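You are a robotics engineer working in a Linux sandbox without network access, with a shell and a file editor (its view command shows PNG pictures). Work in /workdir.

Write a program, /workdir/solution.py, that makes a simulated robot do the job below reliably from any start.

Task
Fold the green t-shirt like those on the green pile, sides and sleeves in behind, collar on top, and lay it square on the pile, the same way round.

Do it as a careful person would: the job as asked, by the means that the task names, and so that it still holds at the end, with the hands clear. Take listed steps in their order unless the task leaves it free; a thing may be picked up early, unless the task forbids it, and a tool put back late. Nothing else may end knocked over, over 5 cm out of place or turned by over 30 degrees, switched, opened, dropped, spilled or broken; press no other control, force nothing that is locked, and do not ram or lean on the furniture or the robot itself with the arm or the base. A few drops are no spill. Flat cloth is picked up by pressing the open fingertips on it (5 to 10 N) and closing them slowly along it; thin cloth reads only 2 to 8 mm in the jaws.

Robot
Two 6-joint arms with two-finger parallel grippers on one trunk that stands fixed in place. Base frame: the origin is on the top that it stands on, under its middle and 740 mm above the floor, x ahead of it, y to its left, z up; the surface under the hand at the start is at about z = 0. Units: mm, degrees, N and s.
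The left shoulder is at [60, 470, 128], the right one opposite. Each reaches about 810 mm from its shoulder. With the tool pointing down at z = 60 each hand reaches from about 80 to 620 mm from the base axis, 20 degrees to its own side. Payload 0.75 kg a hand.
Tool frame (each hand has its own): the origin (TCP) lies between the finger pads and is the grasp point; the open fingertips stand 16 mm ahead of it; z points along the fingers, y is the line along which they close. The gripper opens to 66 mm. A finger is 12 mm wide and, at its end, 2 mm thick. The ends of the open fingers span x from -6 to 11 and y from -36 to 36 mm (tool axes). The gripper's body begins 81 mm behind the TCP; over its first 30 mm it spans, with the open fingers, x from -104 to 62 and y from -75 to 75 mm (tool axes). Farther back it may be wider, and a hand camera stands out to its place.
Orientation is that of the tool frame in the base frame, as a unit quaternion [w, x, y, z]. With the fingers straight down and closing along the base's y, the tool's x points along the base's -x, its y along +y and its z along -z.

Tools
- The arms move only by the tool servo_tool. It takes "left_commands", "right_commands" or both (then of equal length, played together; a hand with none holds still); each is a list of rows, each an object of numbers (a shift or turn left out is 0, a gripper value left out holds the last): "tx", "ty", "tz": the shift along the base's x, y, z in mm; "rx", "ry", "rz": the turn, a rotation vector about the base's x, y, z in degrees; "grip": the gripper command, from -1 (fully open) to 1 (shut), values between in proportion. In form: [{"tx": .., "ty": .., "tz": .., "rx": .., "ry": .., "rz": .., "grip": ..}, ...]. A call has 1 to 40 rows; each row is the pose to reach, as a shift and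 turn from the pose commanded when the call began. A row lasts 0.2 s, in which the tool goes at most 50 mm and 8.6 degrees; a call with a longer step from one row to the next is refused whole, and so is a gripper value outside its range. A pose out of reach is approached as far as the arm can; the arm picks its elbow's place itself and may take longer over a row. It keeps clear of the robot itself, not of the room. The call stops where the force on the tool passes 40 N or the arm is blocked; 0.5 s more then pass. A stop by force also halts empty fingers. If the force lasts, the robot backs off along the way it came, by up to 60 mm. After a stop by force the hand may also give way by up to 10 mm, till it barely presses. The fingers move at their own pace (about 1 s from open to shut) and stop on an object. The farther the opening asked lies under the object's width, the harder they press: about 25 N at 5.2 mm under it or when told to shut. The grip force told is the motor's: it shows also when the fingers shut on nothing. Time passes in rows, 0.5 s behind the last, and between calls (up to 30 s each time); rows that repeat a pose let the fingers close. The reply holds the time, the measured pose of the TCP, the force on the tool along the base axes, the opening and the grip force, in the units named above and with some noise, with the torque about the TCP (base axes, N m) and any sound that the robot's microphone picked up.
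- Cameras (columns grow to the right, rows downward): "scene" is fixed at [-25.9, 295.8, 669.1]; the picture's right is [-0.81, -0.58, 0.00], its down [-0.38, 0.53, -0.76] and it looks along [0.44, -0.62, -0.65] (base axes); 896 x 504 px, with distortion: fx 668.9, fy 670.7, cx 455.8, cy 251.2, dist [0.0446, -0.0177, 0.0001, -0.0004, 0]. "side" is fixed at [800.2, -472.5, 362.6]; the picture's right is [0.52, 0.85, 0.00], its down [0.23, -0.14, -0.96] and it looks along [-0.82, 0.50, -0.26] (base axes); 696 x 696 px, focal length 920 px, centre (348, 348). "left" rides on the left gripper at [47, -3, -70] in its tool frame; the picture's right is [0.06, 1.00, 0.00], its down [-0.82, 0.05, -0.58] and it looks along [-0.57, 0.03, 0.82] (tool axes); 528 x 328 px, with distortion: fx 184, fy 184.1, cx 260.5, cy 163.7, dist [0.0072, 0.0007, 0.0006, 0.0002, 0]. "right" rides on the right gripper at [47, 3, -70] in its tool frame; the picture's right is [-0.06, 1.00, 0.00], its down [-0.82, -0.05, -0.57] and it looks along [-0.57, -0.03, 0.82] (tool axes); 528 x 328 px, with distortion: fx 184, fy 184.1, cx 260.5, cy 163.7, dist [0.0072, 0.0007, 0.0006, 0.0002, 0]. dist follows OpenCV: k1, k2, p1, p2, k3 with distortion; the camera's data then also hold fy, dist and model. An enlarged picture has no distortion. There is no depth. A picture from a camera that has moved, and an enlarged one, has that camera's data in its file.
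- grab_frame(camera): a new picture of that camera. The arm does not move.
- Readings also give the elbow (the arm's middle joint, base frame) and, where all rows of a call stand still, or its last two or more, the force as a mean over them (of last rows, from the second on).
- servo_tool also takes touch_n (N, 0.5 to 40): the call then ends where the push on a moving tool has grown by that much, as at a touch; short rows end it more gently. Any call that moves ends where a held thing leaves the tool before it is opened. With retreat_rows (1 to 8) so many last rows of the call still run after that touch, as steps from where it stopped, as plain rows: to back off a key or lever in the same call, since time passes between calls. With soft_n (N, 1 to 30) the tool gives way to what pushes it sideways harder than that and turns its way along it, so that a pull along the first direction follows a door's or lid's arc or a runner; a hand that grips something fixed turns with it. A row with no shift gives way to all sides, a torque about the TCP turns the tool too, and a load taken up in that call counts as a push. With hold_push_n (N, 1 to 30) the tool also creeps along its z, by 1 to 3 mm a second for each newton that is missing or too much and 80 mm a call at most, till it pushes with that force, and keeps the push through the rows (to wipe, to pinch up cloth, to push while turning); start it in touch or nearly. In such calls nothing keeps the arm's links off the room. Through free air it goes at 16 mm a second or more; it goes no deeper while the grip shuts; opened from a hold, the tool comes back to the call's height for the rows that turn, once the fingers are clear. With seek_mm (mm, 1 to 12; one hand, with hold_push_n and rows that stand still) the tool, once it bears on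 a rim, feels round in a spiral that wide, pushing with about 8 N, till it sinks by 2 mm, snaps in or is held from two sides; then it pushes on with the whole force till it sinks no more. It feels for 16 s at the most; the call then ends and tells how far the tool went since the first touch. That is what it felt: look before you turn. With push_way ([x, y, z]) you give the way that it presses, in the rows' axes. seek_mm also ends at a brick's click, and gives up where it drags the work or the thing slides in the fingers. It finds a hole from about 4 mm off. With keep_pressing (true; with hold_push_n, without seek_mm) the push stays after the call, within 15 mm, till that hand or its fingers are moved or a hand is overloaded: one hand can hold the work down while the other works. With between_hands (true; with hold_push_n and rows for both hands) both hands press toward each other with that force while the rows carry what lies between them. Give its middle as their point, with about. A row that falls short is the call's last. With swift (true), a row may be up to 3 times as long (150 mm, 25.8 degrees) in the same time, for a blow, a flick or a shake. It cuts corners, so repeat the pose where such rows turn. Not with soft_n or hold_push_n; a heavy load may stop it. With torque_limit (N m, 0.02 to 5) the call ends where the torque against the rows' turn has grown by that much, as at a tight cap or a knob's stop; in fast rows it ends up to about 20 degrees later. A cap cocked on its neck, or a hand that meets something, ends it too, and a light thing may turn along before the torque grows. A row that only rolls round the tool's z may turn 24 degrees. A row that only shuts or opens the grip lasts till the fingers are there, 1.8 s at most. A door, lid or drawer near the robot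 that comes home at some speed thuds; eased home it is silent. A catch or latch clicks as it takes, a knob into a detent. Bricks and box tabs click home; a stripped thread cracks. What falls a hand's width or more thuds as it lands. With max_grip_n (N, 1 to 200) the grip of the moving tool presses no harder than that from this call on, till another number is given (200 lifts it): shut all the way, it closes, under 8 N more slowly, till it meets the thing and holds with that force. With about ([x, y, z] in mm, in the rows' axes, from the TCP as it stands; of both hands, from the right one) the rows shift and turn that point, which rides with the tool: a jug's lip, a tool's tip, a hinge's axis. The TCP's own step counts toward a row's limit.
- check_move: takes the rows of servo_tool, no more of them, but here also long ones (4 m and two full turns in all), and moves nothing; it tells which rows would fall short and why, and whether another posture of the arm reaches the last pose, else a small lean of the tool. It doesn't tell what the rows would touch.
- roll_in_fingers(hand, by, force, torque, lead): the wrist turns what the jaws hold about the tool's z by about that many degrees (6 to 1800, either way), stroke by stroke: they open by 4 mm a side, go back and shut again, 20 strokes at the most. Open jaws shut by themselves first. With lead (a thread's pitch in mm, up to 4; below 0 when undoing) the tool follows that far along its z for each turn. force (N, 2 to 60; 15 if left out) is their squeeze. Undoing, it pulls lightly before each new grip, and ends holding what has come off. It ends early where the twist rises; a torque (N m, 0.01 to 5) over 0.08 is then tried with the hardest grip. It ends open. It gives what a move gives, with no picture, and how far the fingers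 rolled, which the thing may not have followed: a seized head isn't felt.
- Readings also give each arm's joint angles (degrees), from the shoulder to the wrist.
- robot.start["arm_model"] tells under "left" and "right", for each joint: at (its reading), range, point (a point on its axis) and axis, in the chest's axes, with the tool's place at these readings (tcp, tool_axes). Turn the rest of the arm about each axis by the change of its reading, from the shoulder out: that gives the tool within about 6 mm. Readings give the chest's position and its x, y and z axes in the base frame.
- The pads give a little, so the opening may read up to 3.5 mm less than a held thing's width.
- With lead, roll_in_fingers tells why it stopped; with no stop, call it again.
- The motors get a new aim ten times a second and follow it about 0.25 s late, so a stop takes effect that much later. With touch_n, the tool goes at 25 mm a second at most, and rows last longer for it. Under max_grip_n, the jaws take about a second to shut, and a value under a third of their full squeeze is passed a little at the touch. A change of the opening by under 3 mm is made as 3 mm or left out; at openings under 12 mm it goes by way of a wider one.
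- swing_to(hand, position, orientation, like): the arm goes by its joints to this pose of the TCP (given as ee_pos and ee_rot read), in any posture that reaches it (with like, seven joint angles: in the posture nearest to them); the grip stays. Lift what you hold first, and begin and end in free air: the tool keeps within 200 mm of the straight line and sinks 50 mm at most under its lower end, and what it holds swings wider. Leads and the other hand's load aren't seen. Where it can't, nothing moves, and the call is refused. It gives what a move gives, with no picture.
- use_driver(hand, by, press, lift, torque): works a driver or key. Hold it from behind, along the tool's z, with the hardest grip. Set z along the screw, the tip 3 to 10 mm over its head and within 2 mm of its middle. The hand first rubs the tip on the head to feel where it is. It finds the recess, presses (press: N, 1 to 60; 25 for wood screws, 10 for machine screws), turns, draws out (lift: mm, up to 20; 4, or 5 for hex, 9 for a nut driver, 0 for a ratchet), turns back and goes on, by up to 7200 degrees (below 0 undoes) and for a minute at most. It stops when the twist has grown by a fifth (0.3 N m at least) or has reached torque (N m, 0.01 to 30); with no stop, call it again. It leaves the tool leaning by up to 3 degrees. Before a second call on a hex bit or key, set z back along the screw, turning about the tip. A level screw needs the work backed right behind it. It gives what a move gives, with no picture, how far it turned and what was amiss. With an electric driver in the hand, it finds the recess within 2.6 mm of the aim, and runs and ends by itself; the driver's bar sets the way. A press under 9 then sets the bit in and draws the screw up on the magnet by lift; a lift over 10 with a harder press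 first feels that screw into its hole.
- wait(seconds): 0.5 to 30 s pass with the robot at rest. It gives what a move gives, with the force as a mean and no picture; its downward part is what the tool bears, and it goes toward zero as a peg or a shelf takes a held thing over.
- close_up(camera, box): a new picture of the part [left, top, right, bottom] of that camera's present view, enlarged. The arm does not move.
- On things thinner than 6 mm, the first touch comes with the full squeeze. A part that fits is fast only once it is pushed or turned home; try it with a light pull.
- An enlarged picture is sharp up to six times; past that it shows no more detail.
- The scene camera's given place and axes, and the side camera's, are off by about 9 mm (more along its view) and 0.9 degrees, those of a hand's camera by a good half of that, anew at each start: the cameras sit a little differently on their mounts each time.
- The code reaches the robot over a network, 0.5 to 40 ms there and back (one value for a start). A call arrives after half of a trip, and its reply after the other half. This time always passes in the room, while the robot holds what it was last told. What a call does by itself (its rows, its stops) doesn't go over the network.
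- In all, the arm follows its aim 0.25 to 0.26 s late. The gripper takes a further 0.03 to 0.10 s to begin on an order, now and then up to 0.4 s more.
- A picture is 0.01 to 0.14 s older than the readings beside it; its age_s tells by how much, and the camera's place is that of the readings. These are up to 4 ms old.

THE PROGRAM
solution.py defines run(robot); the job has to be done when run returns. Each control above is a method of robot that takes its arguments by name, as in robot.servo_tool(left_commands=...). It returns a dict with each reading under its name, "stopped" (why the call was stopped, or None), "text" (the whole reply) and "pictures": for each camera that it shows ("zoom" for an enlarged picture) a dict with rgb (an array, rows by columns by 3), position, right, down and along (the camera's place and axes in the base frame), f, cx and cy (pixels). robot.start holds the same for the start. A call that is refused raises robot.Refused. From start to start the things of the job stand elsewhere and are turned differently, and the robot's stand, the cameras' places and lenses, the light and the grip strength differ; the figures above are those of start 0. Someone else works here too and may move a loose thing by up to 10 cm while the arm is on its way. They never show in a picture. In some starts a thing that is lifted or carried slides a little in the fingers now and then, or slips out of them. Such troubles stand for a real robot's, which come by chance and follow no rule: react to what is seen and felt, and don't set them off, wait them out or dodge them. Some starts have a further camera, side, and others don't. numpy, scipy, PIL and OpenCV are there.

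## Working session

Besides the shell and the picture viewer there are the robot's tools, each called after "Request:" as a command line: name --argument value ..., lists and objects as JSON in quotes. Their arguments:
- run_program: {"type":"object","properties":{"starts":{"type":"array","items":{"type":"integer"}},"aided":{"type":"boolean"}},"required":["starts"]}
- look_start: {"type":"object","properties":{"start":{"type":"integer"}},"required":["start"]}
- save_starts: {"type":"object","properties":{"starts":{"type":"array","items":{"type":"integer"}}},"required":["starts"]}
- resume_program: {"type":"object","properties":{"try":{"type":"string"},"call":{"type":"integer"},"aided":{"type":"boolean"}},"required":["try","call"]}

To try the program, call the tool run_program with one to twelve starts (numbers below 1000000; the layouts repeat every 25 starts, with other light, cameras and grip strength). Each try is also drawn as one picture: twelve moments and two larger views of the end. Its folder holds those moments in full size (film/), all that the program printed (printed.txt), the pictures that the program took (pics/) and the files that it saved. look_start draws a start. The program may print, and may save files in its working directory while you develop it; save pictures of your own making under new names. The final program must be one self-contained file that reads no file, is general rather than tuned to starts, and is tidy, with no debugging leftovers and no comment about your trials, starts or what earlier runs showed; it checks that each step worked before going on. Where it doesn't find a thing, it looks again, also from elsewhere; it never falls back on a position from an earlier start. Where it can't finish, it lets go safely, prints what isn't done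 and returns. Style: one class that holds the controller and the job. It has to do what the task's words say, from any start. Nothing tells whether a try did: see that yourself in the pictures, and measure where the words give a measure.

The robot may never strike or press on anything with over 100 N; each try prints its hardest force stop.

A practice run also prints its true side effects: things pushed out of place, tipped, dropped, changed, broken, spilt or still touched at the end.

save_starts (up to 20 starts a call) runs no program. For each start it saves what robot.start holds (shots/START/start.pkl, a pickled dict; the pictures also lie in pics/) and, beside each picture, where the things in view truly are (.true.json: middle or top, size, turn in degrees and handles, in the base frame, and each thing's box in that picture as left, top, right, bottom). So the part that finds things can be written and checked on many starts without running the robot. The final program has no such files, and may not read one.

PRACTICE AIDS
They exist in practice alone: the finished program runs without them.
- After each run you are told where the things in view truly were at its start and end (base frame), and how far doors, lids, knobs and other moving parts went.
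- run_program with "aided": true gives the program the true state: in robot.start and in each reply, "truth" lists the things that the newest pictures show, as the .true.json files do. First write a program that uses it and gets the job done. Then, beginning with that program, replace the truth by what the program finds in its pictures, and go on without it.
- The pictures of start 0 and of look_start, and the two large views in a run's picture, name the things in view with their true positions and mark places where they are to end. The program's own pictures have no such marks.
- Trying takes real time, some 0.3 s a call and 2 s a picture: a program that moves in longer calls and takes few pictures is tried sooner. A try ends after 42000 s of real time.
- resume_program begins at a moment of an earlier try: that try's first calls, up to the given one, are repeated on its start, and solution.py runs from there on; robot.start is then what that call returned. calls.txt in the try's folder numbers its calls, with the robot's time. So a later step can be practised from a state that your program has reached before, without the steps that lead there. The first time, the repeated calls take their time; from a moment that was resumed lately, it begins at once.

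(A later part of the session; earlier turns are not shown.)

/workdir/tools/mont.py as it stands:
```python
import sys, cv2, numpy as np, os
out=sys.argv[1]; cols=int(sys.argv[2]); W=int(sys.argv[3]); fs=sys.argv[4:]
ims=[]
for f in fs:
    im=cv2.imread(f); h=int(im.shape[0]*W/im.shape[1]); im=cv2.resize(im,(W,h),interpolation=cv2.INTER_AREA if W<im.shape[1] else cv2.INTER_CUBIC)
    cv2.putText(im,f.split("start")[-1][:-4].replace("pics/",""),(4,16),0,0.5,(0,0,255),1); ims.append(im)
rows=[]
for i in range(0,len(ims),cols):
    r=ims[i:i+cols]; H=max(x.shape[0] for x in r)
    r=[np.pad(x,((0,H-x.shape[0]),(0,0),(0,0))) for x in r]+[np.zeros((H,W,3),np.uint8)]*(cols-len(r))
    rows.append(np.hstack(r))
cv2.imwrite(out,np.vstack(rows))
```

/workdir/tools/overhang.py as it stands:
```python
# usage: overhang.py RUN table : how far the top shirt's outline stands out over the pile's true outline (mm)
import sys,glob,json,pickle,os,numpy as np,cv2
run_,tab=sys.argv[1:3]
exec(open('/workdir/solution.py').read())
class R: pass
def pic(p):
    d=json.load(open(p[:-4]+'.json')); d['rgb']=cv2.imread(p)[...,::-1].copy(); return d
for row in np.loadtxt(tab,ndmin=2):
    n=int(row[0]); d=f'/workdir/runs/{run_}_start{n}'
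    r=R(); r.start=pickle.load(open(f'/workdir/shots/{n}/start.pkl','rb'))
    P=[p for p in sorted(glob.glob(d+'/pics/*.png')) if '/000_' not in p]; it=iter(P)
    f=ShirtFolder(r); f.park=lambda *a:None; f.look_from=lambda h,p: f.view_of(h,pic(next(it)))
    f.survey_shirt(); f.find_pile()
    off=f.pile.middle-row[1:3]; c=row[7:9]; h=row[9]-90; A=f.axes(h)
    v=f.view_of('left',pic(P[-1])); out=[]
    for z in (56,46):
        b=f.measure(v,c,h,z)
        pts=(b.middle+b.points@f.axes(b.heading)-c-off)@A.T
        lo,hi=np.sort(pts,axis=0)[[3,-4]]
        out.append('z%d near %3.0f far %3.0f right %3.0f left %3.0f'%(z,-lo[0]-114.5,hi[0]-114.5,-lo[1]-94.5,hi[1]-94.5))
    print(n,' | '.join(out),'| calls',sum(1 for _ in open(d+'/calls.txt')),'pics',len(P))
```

View /workdir/view/m5.jpg

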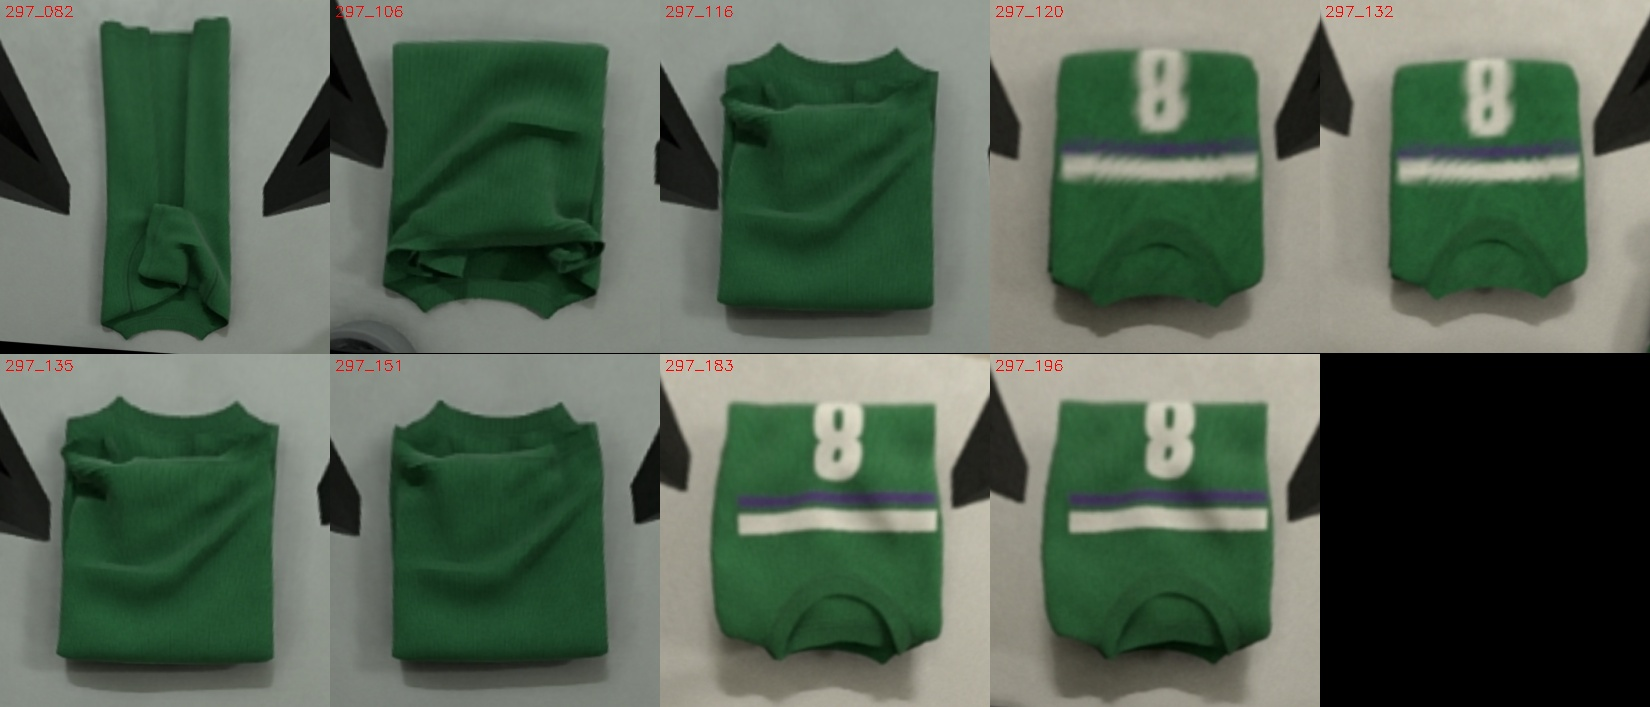

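Request:
run_program --starts '[309,310,311,312,313,314,315,316,317,318,319,320]'

```text
start 309: the program ran to its end; ended at 279 s after 178 calls; force stops 0; side effects: none; picture: runs/086_start309/film.png
truly, at the start (base frame, mm): green t-shirt middle [279.0, -100.0, 2.0], its own corners (two of the hem, then the upper outer ends) [[510.0, 67.0, 2.0], [510.0, -266.0, 2.0], [164.0, -352.0, 3.0], [164.0, 152.0, 3.0]], the middle of its top edge [76.0, -100.0, 2.0], 100% lying open; folded green t-shirt middle [271.0, 291.0, 31.0], turned 74.0 degrees; folded green t-shirt middle [276.0, 298.0, 10.0], turned 71.0 degrees
truly, at the end (base frame, mm): green t-shirt middle [272.0, 284.0, 54.0], its own corners (two of the hem, then the upper outer ends) [[185.0, 296.0, 49.0], [186.0, 330.0, 50.0], [226.0, 242.0, 57.0], [265.0, 352.0, 57.0]], the middle of its top edge [170.0, 312.0, 44.0], 25% lying open; folded green t-shirt middle [266.0, 287.0, 31.0], turned 72.0 degrees; folded green t-shirt middle [267.0, 289.0, 10.0], turned 70.0 degrees
The shirt lies folded on the pile.

start 310: the program ran to its end; ended at 236 s after 153 calls; force stops 0; side effects: none; picture: runs/086_start310/film.png
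truly, at the start (base frame, mm): green t-shirt middle [279.0, -100.0, 2.0], its own corners (two of the hem, then the upper outer ends) [[510.0, 67.0, 2.0], [510.0, -266.0, 2.0], [164.0, -352.0, 3.0], [164.0, 152.0, 3.0]], the middle of its top edge [76.0, -100.0, 2.0], 100% lying open; folded green t-shirt middle [384.0, 286.0, 31.0], turned 98.0 degrees; folded green t-shirt middle [382.0, 289.0, 10.0], turned 96.0 degrees
truly, at the end (base frame, mm): green t-shirt middle [406.0, 301.0, 55.0], its own corners (two of the hem, then the upper outer ends) [[337.0, 245.0, 50.0], [317.0, 352.0, 47.0], [382.0, 256.0, 51.0], [403.0, 297.0, 50.0]], the middle of its top edge [296.0, 269.0, 43.0], 29% lying open; folded green t-shirt middle [384.0, 289.0, 31.0], turned 97.0 degrees; folded green t-shirt middle [380.0, 287.0, 10.0], turned 96.0 degrees
The shirt lies folded on the pile.

start 311: the program ran to its end; ended at 267 s after 164 calls; force stops 0; side effects: none; picture: runs/086_start311/film.png
truly, at the start (base frame, mm): green t-shirt middle [279.0, -100.0, 2.0], its own corners (two of the hem, then the upper outer ends) [[510.0, 67.0, 2.0], [510.0, -266.0, 2.0], [164.0, -352.0, 3.0], [164.0, 152.0, 3.0]], the middle of its top edge [76.0, -100.0, 2.0], 100% lying open; folded green t-shirt middle [305.0, 344.0, 31.0], turned 92.0 degrees; folded green t-shirt middle [306.0, 352.0, 10.0], turned 90.0 degrees
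truly, at the end (base frame, mm): green t-shirt middle [306.0, 358.0, 54.0], its own corners (two of the hem, then the upper outer ends) [[202.0, 343.0, 57.0], [218.0, 414.0, 48.0], [277.0, 298.0, 51.0], [284.0, 420.0, 62.0]], the middle of its top edge [205.0, 352.0, 57.0], 25% lying open; folded green t-shirt middle [299.0, 345.0, 31.0], turned 92.0 degrees; folded green t-shirt middle [296.0, 345.0, 10.0], turned 92.0 degrees
The shirt lies folded on the pile.

start 312: the program ran to its end; ended at 247 s after 156 calls; force stops 0; side effects: none; picture: runs/086_start312/film.png
truly, at the start (base frame, mm): green t-shirt middle [279.0, -100.0, 2.0], its own corners (two of the hem, then the upper outer ends) [[510.0, 67.0, 2.0], [510.0, -266.0, 2.0], [164.0, -352.0, 3.0], [164.0, 152.0, 3.0]], the middle of its top edge [76.0, -100.0, 2.0], 100% lying open; folded green t-shirt middle [389.0, 244.0, 31.0], turned 103.0 degrees; folded green t-shirt middle [386.0, 246.0, 10.0], turned 100.0 degrees
truly, at the end (base frame, mm): green t-shirt middle [397.0, 262.0, 53.0], its own corners (two of the hem, then the upper outer ends) [[308.0, 198.0, 51.0], [291.0, 278.0, 53.0], [395.0, 213.0, 56.0], [372.0, 303.0, 54.0]], the middle of its top edge [293.0, 240.0, 47.0], 28% lying open; folded green t-shirt middle [392.0, 252.0, 31.0], turned 101.0 degrees; folded green t-shirt middle [389.0, 248.0, 10.0], turned 101.0 degrees
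The shirt lies folded on the pile.

start 313: the program ran to its end; ended at 240 s after 156 calls; force stops 0; side effects: none; picture: runs/086_start313/film.png
truly, at the start (base frame, mm): green t-shirt middle [279.0, -100.0, 2.0], its own corners (two of the hem, then the upper outer ends) [[510.0, 67.0, 2.0], [510.0, -266.0, 2.0], [164.0, -352.0, 3.0], [164.0, 152.0, 3.0]], the middle of its top edge [76.0, -100.0, 2.0], 100% lying open; folded green t-shirt middle [296.0, 381.0, 31.0], turned 72.0 degrees; folded green t-shirt middle [301.0, 388.0, 10.0], turned 70.0 degrees
truly, at the end (base frame, mm): green t-shirt middle [305.0, 370.0, 54.0], its own corners (two of the hem, then the upper outer ends) [[205.0, 372.0, 47.0], [224.0, 426.0, 44.0], [268.0, 335.0, 50.0], [300.0, 408.0, 53.0]], the middle of its top edge [204.0, 407.0, 43.0], 27% lying open; folded green t-shirt middle [303.0, 381.0, 31.0], turned 69.0 degrees; folded green t-shirt middle [299.0, 376.0, 10.0], turned 69.0 degrees
The shirt lies folded on the pile.

start 314: the program ran to its end; ended at 233 s after 153 calls; force stops 0; side effects: none; picture: runs/086_start314/film.png
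truly, at the start (base frame, mm): green t-shirt middle [279.0, -100.0, 2.0], its own corners (two of the hem, then the upper outer ends) [[510.0, 67.0, 2.0], [510.0, -266.0, 2.0], [164.0, -352.0, 3.0], [164.0, 152.0, 3.0]], the middle of its top edge [76.0, -100.0, 2.0], 100% lying open; folded green t-shirt middle [314.0, 266.0, 31.0], turned 88.0 degrees; folded green t-shirt middle [316.0, 277.0, 10.0], turned 85.0 degrees
truly, at the end (base frame, mm): green t-shirt middle [330.0, 265.0, 53.0], its own corners (two of the hem, then the upper outer ends) [[242.0, 237.0, 52.0], [233.0, 302.0, 45.0], [293.0, 216.0, 52.0], [300.0, 295.0, 53.0]], the middle of its top edge [225.0, 279.0, 46.0], 27% lying open; folded green t-shirt middle [317.0, 266.0, 31.0], turned 89.0 degrees; folded green t-shirt middle [316.0, 269.0, 10.0], turned 87.0 degrees
The shirt lies folded on the pile.

start 315: the program ran to its end; ended at 263 s after 170 calls; force stops 0; side effects: none; picture: runs/086_start315/film.png
truly, at the start (base frame, mm): green t-shirt middle [279.0, -100.0, 2.0], its own corners (two of the hem, then the upper outer ends) [[510.0, 67.0, 2.0], [510.0, -266.0, 2.0], [164.0, -352.0, 3.0], [164.0, 152.0, 3.0]], the middle of its top edge [76.0, -100.0, 2.0], 100% lying open; folded green t-shirt middle [287.0, 329.0, 31.0], turned 74.0 degrees; folded green t-shirt middle [292.0, 337.0, 10.0], turned 72.0 degrees
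truly, at the end (base frame, mm): green t-shirt middle [296.0, 328.0, 54.0], its own corners (two of the hem, then the upper outer ends) [[197.0, 334.0, 49.0], [244.0, 408.0, 52.0], [258.0, 309.0, 51.0], [285.0, 348.0, 51.0]], the middle of its top edge [194.0, 363.0, 43.0], 28% lying open; folded green t-shirt middle [284.0, 324.0, 31.0], turned 72.0 degrees; folded green t-shirt middle [285.0, 327.0, 10.0], turned 71.0 degrees
The shirt lies folded on the pile.

start 316: the program ran to its end; ended at 234 s after 156 calls; force stops 0; side effects: none; picture: runs/086_start316/film.png
truly, at the start (base frame, mm): green t-shirt middle [279.0, -100.0, 2.0], its own corners (two of the hem, then the upper outer ends) [[510.0, 67.0, 2.0], [511.0, -266.0, 2.0], [164.0, -352.0, 3.0], [164.0, 153.0, 3.0]], the middle of its top edge [76.0, -100.0, 2.0], 100% lying open; folded green t-shirt middle [376.0, 331.0, 31.0], turned 108.0 degrees; folded green t-shirt middle [374.0, 336.0, 10.0], turned 106.0 degrees
truly, at the end (base frame, mm): green t-shirt middle [382.0, 342.0, 54.0], its own corners (two of the hem, then the upper outer ends) [[304.0, 296.0, 48.0], [297.0, 338.0, 48.0], [365.0, 281.0, 53.0], [354.0, 364.0, 53.0]], the middle of its top edge [283.0, 315.0, 43.0], 25% lying open; folded green t-shirt middle [382.0, 338.0, 31.0], turned 106.0 degrees; folded green t-shirt middle [379.0, 337.0, 10.0], turned 105.0 degrees
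The shirt lies folded on the pile.

start 317: the program ran to its end; ended at 239 s after 153 calls; force stops 0; side effects: none; picture: runs/086_start317/film.png
truly, at the start (base frame, mm): green t-shirt middle [279.0, -100.0, 2.0], its own corners (two of the hem, then the upper outer ends) [[510.0, 67.0, 2.0], [510.0, -266.0, 2.0], [164.0, -352.0, 3.0], [164.0, 152.0, 3.0]], the middle of its top edge [76.0, -100.0, 2.0], 100% lying open; folded green t-shirt middle [360.0, 307.0, 31.0], turned 96.0 degrees; folded green t-shirt middle [358.0, 311.0, 10.0], turned 93.0 degrees
truly, at the end (base frame, mm): green t-shirt middle [371.0, 311.0, 53.0], its own corners (two of the hem, then the upper outer ends) [[279.0, 287.0, 43.0], [267.0, 330.0, 45.0], [343.0, 252.0, 53.0], [335.0, 373.0, 58.0]], the middle of its top edge [267.0, 291.0, 43.0], 25% lying open; folded green t-shirt middle [363.0, 309.0, 31.0], turned 95.0 degrees; folded green t-shirt middle [360.0, 308.0, 10.0], turned 94.0 degrees
The shirt lies folded on the pile.

start 318: the program ran to its end; ended at 239 s after 153 calls; force stops 0; side effects: none; picture: runs/086_start318/film.png
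truly, at the start (base frame, mm): green t-shirt middle [279.0, -100.0, 2.0], its own corners (two of the hem, then the upper outer ends) [[510.0, 67.0, 2.0], [510.0, -266.0, 2.0], [164.0, -352.0, 3.0], [164.0, 152.0, 3.0]], the middle of its top edge [76.0, -100.0, 2.0], 100% lying open; folded green t-shirt middle [400.0, 289.0, 31.0], turned 96.0 degrees; folded green t-shirt middle [398.0, 293.0, 10.0], turned 94.0 degrees
truly, at the end (base frame, mm): green t-shirt middle [416.0, 301.0, 54.0], its own corners (two of the hem, then the upper outer ends) [[330.0, 271.0, 51.0], [327.0, 318.0, 48.0], [392.0, 254.0, 53.0], [392.0, 347.0, 55.0]], the middle of its top edge [311.0, 291.0, 43.0], 26% lying open; folded green t-shirt middle [407.0, 292.0, 31.0], turned 93.0 degrees; folded green t-shirt middle [403.0, 291.0, 10.0], turned 92.0 degrees
The shirt lies folded on the pile.

start 319: the program ran to its end; ended at 246 s after 156 calls; force stops 0; side effects: none; picture: runs/086_start319/film.png
truly, at the start (base frame, mm): green t-shirt middle [279.0, -100.0, 2.0], its own corners (two of the hem, then the upper outer ends) [[510.0, 67.0, 2.0], [510.0, -266.0, 2.0], [164.0, -352.0, 3.0], [164.0, 152.0, 3.0]], the middle of its top edge [76.0, -100.0, 2.0], 100% lying open; folded green t-shirt middle [350.0, 352.0, 31.0], turned 58.0 degrees; folded green t-shirt middle [357.0, 354.0, 10.0], turned 55.0 degrees
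truly, at the end (base frame, mm): green t-shirt middle [351.0, 338.0, 53.0], its own corners (two of the hem, then the upper outer ends) [[252.0, 375.0, 44.0], [288.0, 394.0, 53.0], [310.0, 306.0, 51.0], [356.0, 408.0, 57.0]], the middle of its top edge [254.0, 392.0, 43.0], 27% lying open; folded green t-shirt middle [340.0, 346.0, 31.0], turned 56.0 degrees; folded green t-shirt middle [342.0, 344.0, 10.0], turned 55.0 degrees
The shirt lies folded on the pile.

start 320: the program ran to its end; ended at 262 s after 164 calls; force stops 0; side effects: none; picture: runs/086_start320/film.png
truly, at the start (base frame, mm): green t-shirt middle [279.0, -100.0, 2.0], its own corners (two of the hem, then the upper outer ends) [[510.0, 67.0, 2.0], [511.0, -266.0, 2.0], [164.0, -352.0, 3.0], [164.0, 153.0, 3.0]], the middle of its top edge [76.0, -100.0, 2.0], 100% lying open; folded green t-shirt middle [320.0, 260.0, 31.0], turned 87.0 degrees; folded green t-shirt middle [322.0, 271.0, 10.0], turned 84.0 degrees
truly, at the end (base frame, mm): green t-shirt middle [336.0, 258.0, 54.0], its own corners (two of the hem, then the upper outer ends) [[247.0, 232.0, 50.0], [256.0, 286.0, 48.0], [303.0, 210.0, 51.0], [315.0, 308.0, 56.0]], the middle of its top edge [226.0, 258.0, 43.0], 27% lying open; folded green t-shirt middle [327.0, 260.0, 31.0], turned 86.0 degrees; folded green t-shirt middle [326.0, 265.0, 10.0], turned 85.0 degrees
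The shirt lies folded on the pile.
```

Request:
save_starts --starts '[309,310,311,312,313,314,315,316,317,318,319,320]'

```text
shots/309: start.pkl, pics/000_scene.true.json, pics/000_right.true.json, pics/000_left.true.json, pics/000_side.true.json
shots/310: start.pkl, pics/000_scene.true.json, pics/000_right.true.json, pics/000_left.true.json, pics/000_side.true.json
shots/311: start.pkl, pics/000_scene.true.json, pics/000_right.true.json, pics/000_left.true.json, pics/000_side.true.json
shots/312: start.pkl, pics/000_scene.true.json, pics/000_right.true.json, pics/000_left.true.json, pics/000_side.true.json
shots/313: start.pkl, pics/000_scene.true.json, pics/000_right.true.json, pics/000_left.true.json, pics/000_side.true.json
shots/314: start.pkl, pics/000_scene.true.json, pics/000_right.true.json, pics/000_left.true.json, pics/000_side.true.json
shots/315: start.pkl, pics/000_scene.true.json, pics/000_right.true.json, pics/000_left.true.json, pics/000_side.true.json
shots/316: start.pkl, pics/000_scene.true.json, pics/000_right.true.json, pics/000_left.true.json, pics/000_side.true.json
shots/317: start.pkl, pics/000_scene.true.json, pics/000_right.true.json, pics/000_left.true.json, pics/000_side.true.json
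shots/318: start.pkl, pics/000_scene.true.json, pics/000_right.true.json, pics/000_left.true.json, pics/000_side.true.json
shots/319: start.pkl, pics/000_scene.true.json, pics/000_right.true.json, pics/000_left.true.json, pics/000_side.true.json
shots/320: start.pkl, pics/000_scene.true.json, pics/000_right.true.json, pics/000_left.true.json, pics/000_side.true.json
```

```bash
cd /workdir && cat > view/t086.txt <<'EOF'
309 271 291 272 284 170 312 266 287 72
310 384 286 406 301 296 269 384 289 97
311 305 344 306 358 205 352 299 345 92
312 389 244 397 262 293 240 392 252 101
313 296 381 305 370 204 407 303 381 69
314 314 266 330 265 225 279 317 266 89
315 287 329 296 328 194 363 284 324 72
316 376 331 382 342 283 315 382 338 106
317 360 307 371 311 267 291 363 309 95
318 400 289 416 301 311 291 407 292 93
319 350 352 351 338 254 392 340 346 56
320 320 260 336 258 226 258 327 260 86
EOF
export OMP_NUM_THREADS=1 OPENBLAS_NUM_THREADS=1
python3 tools/overhang.py 086 view/t086.txt > /tmp/o086.txt 2>&1 &
python3 tools/judge.py 086 view/t086.txt && python3 tools/mont.py view/m086.jpg 4 400 view/j/start309.jpg view/j/start31[0-9].jpg view/j/start320.jpg; wait; cat /tmp/o086.txt; python3 tools/widths.py 086; python3 tools/prepost.py 086; python3 tools/replay.py 086 309 310 311 315 320 && python3 tools/mont.py view/m6.jpg 10 195 view/r/*.jpg
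```

```text
309 stack 220x179 (pile 226x177) turn  0.0 | true mid   7  -1 neck  -99  -6 | pile moved 6
310 stack 234x195 (pile 222x178) turn  0.0 | true mid  23   9 neck  -90  -9 | pile moved 3
311 stack 218x188 (pile 223x178) turn -3.5 | true mid   7  13 neck  -94  10 | pile moved 6
312 stack 224x193 (pile 223x179) turn  0.0 | true mid   7   9 neck  -99   7 | pile moved 9
313 stack 224x189 (pile 226x181) turn  3.5 | true mid   6 -10 neck -102 -11 | pile moved 7
314 stack 224x183 (pile 226x178) turn  0.0 | true mid  13  -1 neck  -92  11 | pile moved 3
315 stack 224x195 (pile 224x179) turn  0.0 | true mid  10   8 neck  -98   9 | pile moved 6
316 stack 214x180 (pile 222x175) turn -1.0 | true mid   1   4 neck -102   5 | pile moved 9
317 stack 222x176 (pile 223x176) turn -1.5 | true mid   8   1 neck  -97 -10 | pile moved 4
318 stack 220x184 (pile 226x176) turn  1.0 | true mid   9   9 neck  -96   4 | pile moved 8
319 stack 225x179 (pile 222x180) turn  1.0 | true mid  14  -0 neck  -97 -10 | pile moved 12
320 stack 223x185 (pile 224x179) turn  3.5 | true mid   9  -1 neck -101  -9 | pile moved 7
309 z56 near   0 far -13 right  -2 left  -5 | z46 near   2 far  -7 right  -0 left  -1 | calls 178 pics 33
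310 z56 near  -7 far   8 right   0 left  15 | z46 near  -7 far  14 right   4 left  17 | calls 153 pics 30
311 z56 near  -6 far  -7 right  -7 left  14 | z46 near  -4 far  -1 right  -3 left  18 | calls 164 pics 31
312 z56 near  -2 far  -9 right  -5 left  10 | z46 near  -2 far  -3 right  -3 left  14 | calls 156 pics 31
313 z56 near  -2 far -13 right   9 left  -4 | z46 near   0 far  -7 right  13 left  -0 | calls 156 pics 31
314 z56 near  -7 far  -4 right  -3 left   4 | z46 near  -5 far   2 right   1 left   8 | calls 153 pics 30
315 z56 near  -0 far  -9 right  -6 left  17 | z46 near  -0 far  -3 right  -4 left  21 | calls 170 pics 34
316 z56 near  -2 far -19 right  -7 left   2 | z46 near  -2 far -13 right  -5 left   4 | calls 156 pics 31
317 z56 near  -5 far  -6 right  -4 left  -5 | z46 near  -5 far   0 right  -0 left  -3 | calls 153 pics 30
318 z56 near  -6 far  -9 right  -7 left   6 | z46 near  -6 far  -3 right  -5 left  10 | calls 153 pics 30
319 z56 near  -4 far  -3 right   1 left  -2 | z46 near  -4 far   3 right   3 left  -0 | calls 156 pics 31
320 z56 near   1 far -10 right   2 left  -1 | z46 near   1 far  -4 right   6 left   3 | calls 164 pics 31
309 x 285 y-104 h -0.1 line 90.5 | right   -2   -6  -10   -8 | left    0   -4   -6   -2 | packet 227x174 bbox 182
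310 x 285 y-107 h  0.1 line 90.8 | right   -0   -2   -6   -4 | left   -4   -8   -8   -2 | packet 235x181 bbox 185
311 x 282 y-103 h -0.0 line 91.1 | right   -9   -9  -13  -13 | left   -1   -5   -7   -1 | packet 224x172 bbox 175
312 x 278 y -99 h -0.2 line 91.5 | right   -3   -3   -5   -5 | left    5    1    3    7 | packet 226x192 bbox 194
313 x 283 y-101 h -0.1 line 92.5 | right    0   -2   -2   -2 | left    4   -2   -4    0 | packet 228x187 bbox 194
314 x 287 y -95 h  0.1 line 91.0 | right   -6   -8  -12  -16 | left   10    2   -2    2 | packet 224x185 bbox 189
315 x 286 y-103 h -0.3 line 91.5 | right    3    1   -1   -1 | left   -3   -7   -9   -5 | packet 231x179 bbox 185
316 x 287 y -99 h  0.0 line 89.5 | right   -1   -5  -11  -17 | left    1   -5   -5   -1 | packet 226x173 bbox 180
317 x 287 y-105 h -0.3 line 90.0 | right    2   -2   -2   -4 | left   -6  -12  -14  -10 | packet 225x173 bbox 176
318 x 288 y-101 h -0.7 line 90.1 | right   -2   -6  -12  -16 | left    2   -4   -6   -4 | packet 226x175 bbox 182
319 x 285 y-102 h -0.6 line 92.0 | right   -1   -6   -8   -9 | left   -1   -5   -7   -2 | packet 230x179 bbox 184
320 x 281 y-103 h  0.0 line 91.5 | right   -1   -3   -5   -5 | left    5   -1   -5    3 | packet 229x185 bbox 187
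mean [-1.7 -4.2 -7.2 -8.3  1.  -4.2 -5.8 -1.2] sd [3.1 2.7 4.1 5.5 4.2 3.6 3.8 3.9]
309 pk 174 | laid R  10   6  -1 L -10 -10 -12 | pre R  -1 -19  -5 L  -4  -4 -10 | post R  -2  -7  -6 L  -5  -4 -10 | collar [-21 -13  -8] neck -6
310 pk 181 | laid R   0   1 -10 L   6  14   8 | pre R   0   1 -10 L   6  14   8 | post R   2   2  -9 L   5  12   8 | collar [10] neck -9
311 pk 172 | laid R -10 -10 -14 L  20  14   4 | pre R -10 -10 -13 L  18  11  -0 | post R  -6  -8 -12 L  16  10   2 | collar [44 10] neck 10
312 pk 192 | laid R  -6  -6 -10 L  12  12   8 | pre R  -6  -6 -10 L  12  12   8 | post R  -6  -4 -10 L  12  12   8 | collar [9] neck 7
313 pk 187 | laid R  15  12   6 L -10  -5  -4 | pre R  15  12   6 L -10  -5  -4 | post R  12  11   4 L -10  -2  -2 | collar [-9] neck -11
314 pk 185 | laid R  -2  -0  -0 L   8   4  -8 | pre R  -2  -0  -0 L   8   4  -8 | post R  -2  -2  -4 L   6   4  -6 | collar [13] neck 11
315 pk 179 | laid R  -4  -6 -10 L  14  16   6 | pre R  -4  -6 -10 L  14  16   6 | post R  -6  -6 -12 L  15  16   6 | collar [7] neck 9
316 pk 173 | laid R  -8 -10 -12 L   6 -87  -8 | pre R  -8 -10 -12 L   6 -87  -8 | post R  -7  -8 -10 L   2   2 -10 | collar [8] neck 5
317 pk 173 | laid R  -1 -88  -7 L  -6  -6  -8 | pre R  -1 -88  -7 L  -6  -6  -8 | post R  -2 -64  -8 L  -4  -6  -8 | collar [-12] neck -10
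318 pk 175 | laid R  -6 -10 -16 L   6  10   2 | pre R  -6 -10 -16 L   6  10   2 | post R  -6 -10 -14 L   5   8   2 | collar [4] neck 4
319 pk 179 | laid R   4  -2 -10 L -10  -2  -2 | pre R   4  -2 -10 L -10  -2  -2 | post R   1  -4  -8 L -10  -2  -4 | collar [-13] neck -10
320 pk 185 | laid R   8   4  -1 L  -8  -2  -2 | pre R   6   4   0 L  -4  -1  -0 | post R   4   3  -4 L  -6  -0  -0 | collar [-13  -9] neck -9
bare mean R  -4  -5  -9 L  -3  -5  -9 sd R   0   1   1 L   1   1   1
laid mean R  -0  -9  -7 L   2  -3  -1 sd R   7  25   6 L  10  27   7
pre mean R  -1 -11  -7 L   3  -3  -1 sd R   7  24   6 L   9  26   6
post mean R  -1  -8  -8 L   2   4  -1 sd R   5  18   5 L   9   7   6
309 top 41.0 pile [276.63576991 287.27343749] -15.5
   084_right.png 7 [ 295. -103.] 1.0 460 168
   108_right.png 12 [ 192. -100.] 2.0 236 174
   118_right.png 12 [ 260. -133.] -4.5 226 174
   /122_left.png 56 [271. 290.] -16.5 209 166
   /134_left.png 32 [261. 149.] 9.5 225 178
   137_right.png 12 [ 260. -133.] -5.0 227 174
   /170_left.png 56 [259. 141.] 12.0 218 182
   /182_left.png 56 [256. 144.] 10.5 219 180
   /194_left.png 56 [256. 146.] 10.0 218 179
   /207_left.png 56 [266. 285.] -16.0 221 180
310 top 45.0 pile [391.94529309 281.65708514] 9.5
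   081_right.png 7 [ 295. -107.] 0.5 458 171
   106_right.png 12 [ 180. -112.] -4.0 244 180
   116_right.png 12 [ 259. -134.] 0.0 236 181
   /120_left.png 56 [388. 281.] 8.5 207 166
   /132_left.png 56 [401. 144.] 10.0 207 165
   135_right.png 12 [ 258. -133.] 1.0 235 181
   /168_left.png 56 [411. 152.] 6.5 229 199
   /181_left.png 56 [399. 291.] 6.0 233 195
311 top 45.0 pile [307.8382637  343.37073752] 3.5
   082_right.png 7 [292. -99.] 0.5 460 167
   107_right.png 12 [184. -99.] 1.0 232 170
   116_right.png 12 [ 262. -127.] 2.5 227 171
   /121_left.png 56 [304. 344.] 3.0 208 167
   /132_left.png 56 [319. 146.] 9.0 206 166
   136_right.png 12 [ 261. -128.] 1.5 224 172
   /168_left.png 56 [320. 157.] 4.5 216 189
   /180_left.png 56 [320. 156.] 6.5 217 187
   /193_left.png 56 [300. 352.] 0.0 218 188
315 top 41.0 pile [293.67806206 323.28999697] -16.0
   085_right.png 7 [ 296. -107.] 1.0 456 174
   109_right.png 12 [ 183. -106.] 0.0 242 179
   120_right.png 12 [ 266. -132.] -5.0 234 180
   /124_left.png 32 [293. 325.] -15.5 225 179
   /136_left.png 32 [275. 146.] 8.5 224 178
   139_right.png 12 [ 265. -132.] -5.0 235 180
   155_right.png 12 [ 266. -135.] -6.0 231 179
   /187_left.png 56 [272. 156.] 7.5 221 194
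   /201_left.png 56 [290. 330.] -19.5 223 195
320 top 39.0 pile [321.16424562 258.27497906] -3.0
   081_right.png 7 [ 291. -100.] 0.0 458 179
   105_right.png 12 [187. -99.] 0.0 236 183
   115_right.png 12 [ 262. -126.] -4.0 229 185
   /120_left.png 56 [313. 259.] -3.0 205 165
   /131_left.png 56 [322. 145.] 9.5 206 165
   135_right.png 12 [ 262. -126.] -4.0 229 185
   /167_left.png 56 [325. 141.] 13.5 221 186
   /179_left.png 56 [324. 141.] 11.5 219 188
   /192_left.png 56 [323. 257.] 0.0 222 185
```

View /workdir/view/m086.jpg

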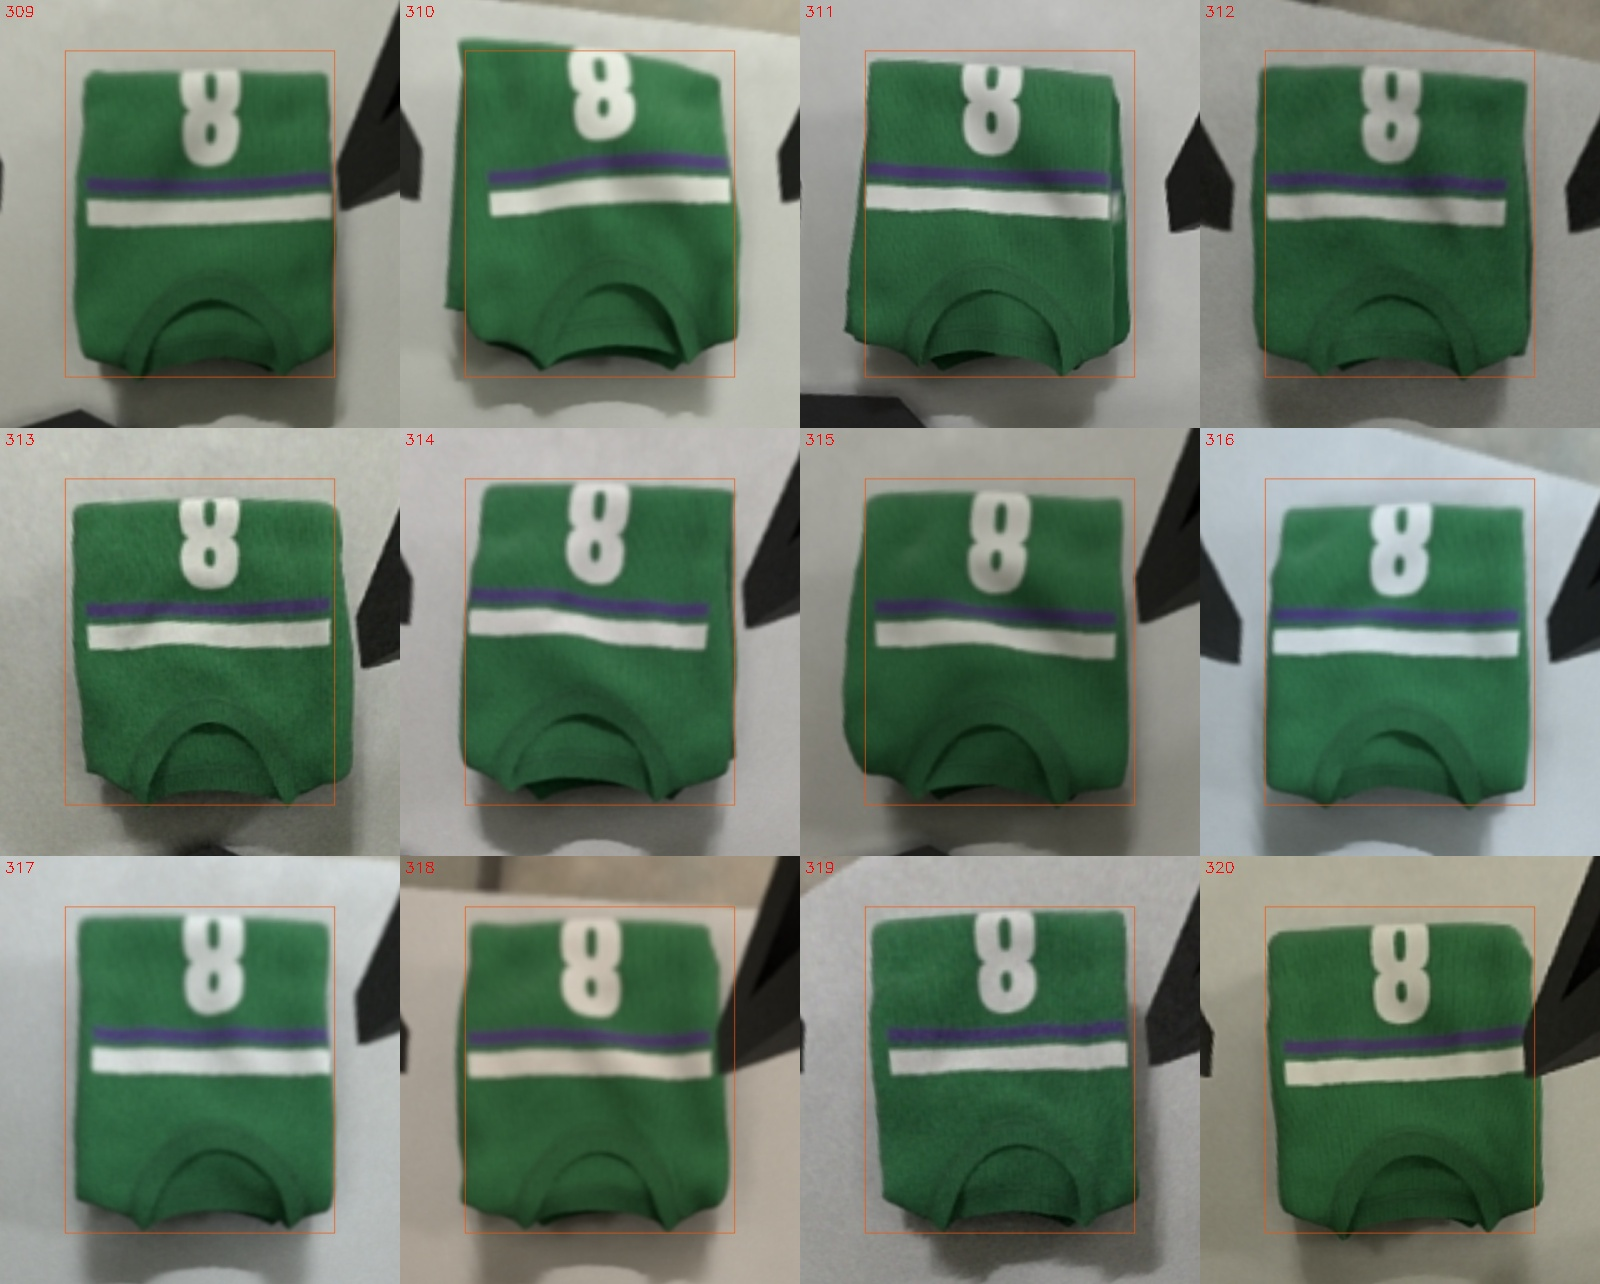

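View /workdir/view/m6.jpg

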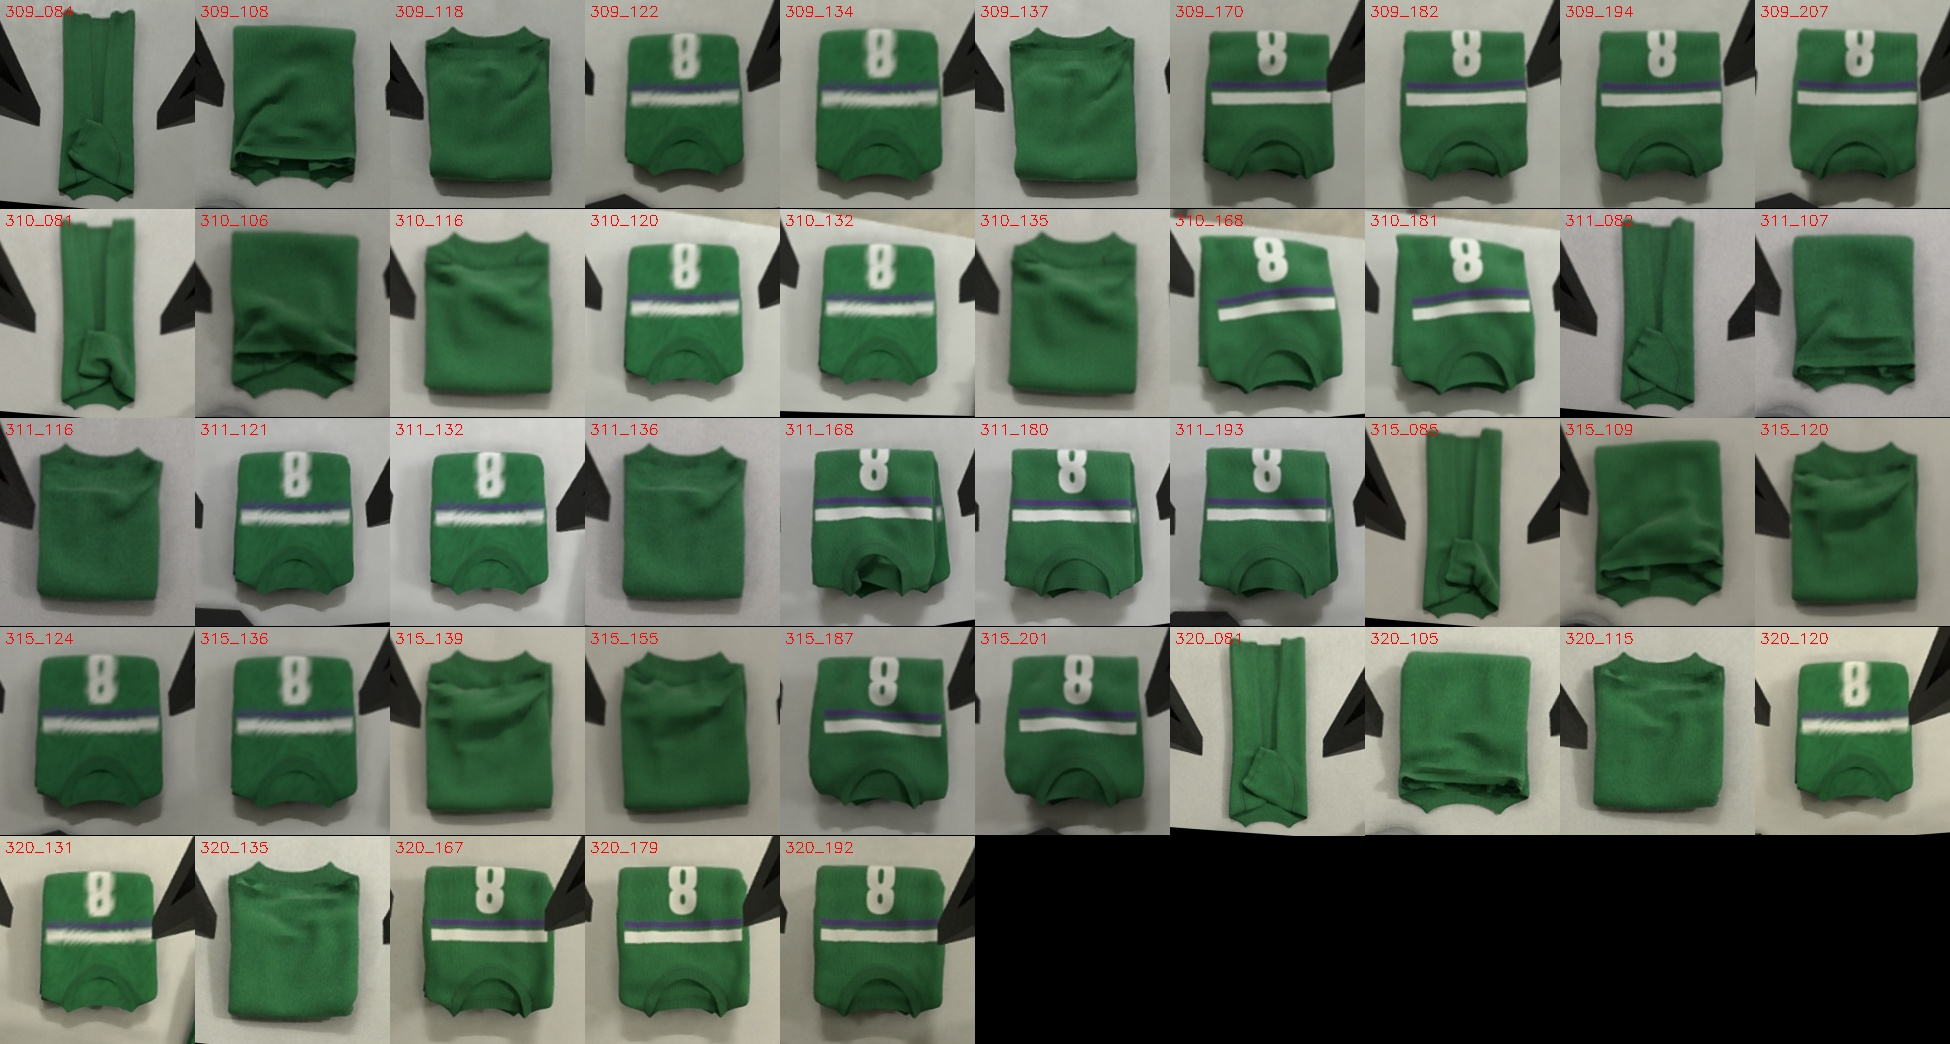

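```bash
cd /workdir && cmp solution.py src/final_084.py && echo same && wc -l solution.py && ls; ls view/pp | tail -60
```

```text
same
934 solution.py
__pycache__
exp
pics
runs
shots
solution.py
src
start0
tools
view
start306_0.jpg
start306_1.jpg
start306_2.jpg
start306_3.jpg
start307_0.jpg
start307_1.jpg
start307_2.jpg
start307_3.jpg
start308_0.jpg
start308_1.jpg
start308_2.jpg
start308_3.jpg
start309_0.jpg
start309_1.jpg
start309_2.jpg
start309_3.jpg
start310_0.jpg
start310_1.jpg
start310_2.jpg
start310_3.jpg
start311_0.jpg
start311_1.jpg
start311_2.jpg
start311_3.jpg
start312_0.jpg
start312_1.jpg
start312_2.jpg
start312_3.jpg
start313_0.jpg
start313_1.jpg
start313_2.jpg
start313_3.jpg
start314_0.jpg
start314_1.jpg
start314_2.jpg
start314_3.jpg
start315_0.jpg
start315_1.jpg
start315_2.jpg
start315_3.jpg
start316_0.jpg
start316_1.jpg
start316_2.jpg
start316_3.jpg
start317_0.jpg
start317_1.jpg
start317_2.jpg
start317_3.jpg
start318_0.jpg
start318_1.jpg
start318_2.jpg
start318_3.jpg
start319_0.jpg
start319_1.jpg
start319_2.jpg
start319_3.jpg
start320_0.jpg
start320_1.jpg
start320_2.jpg
start320_3.jpg
```

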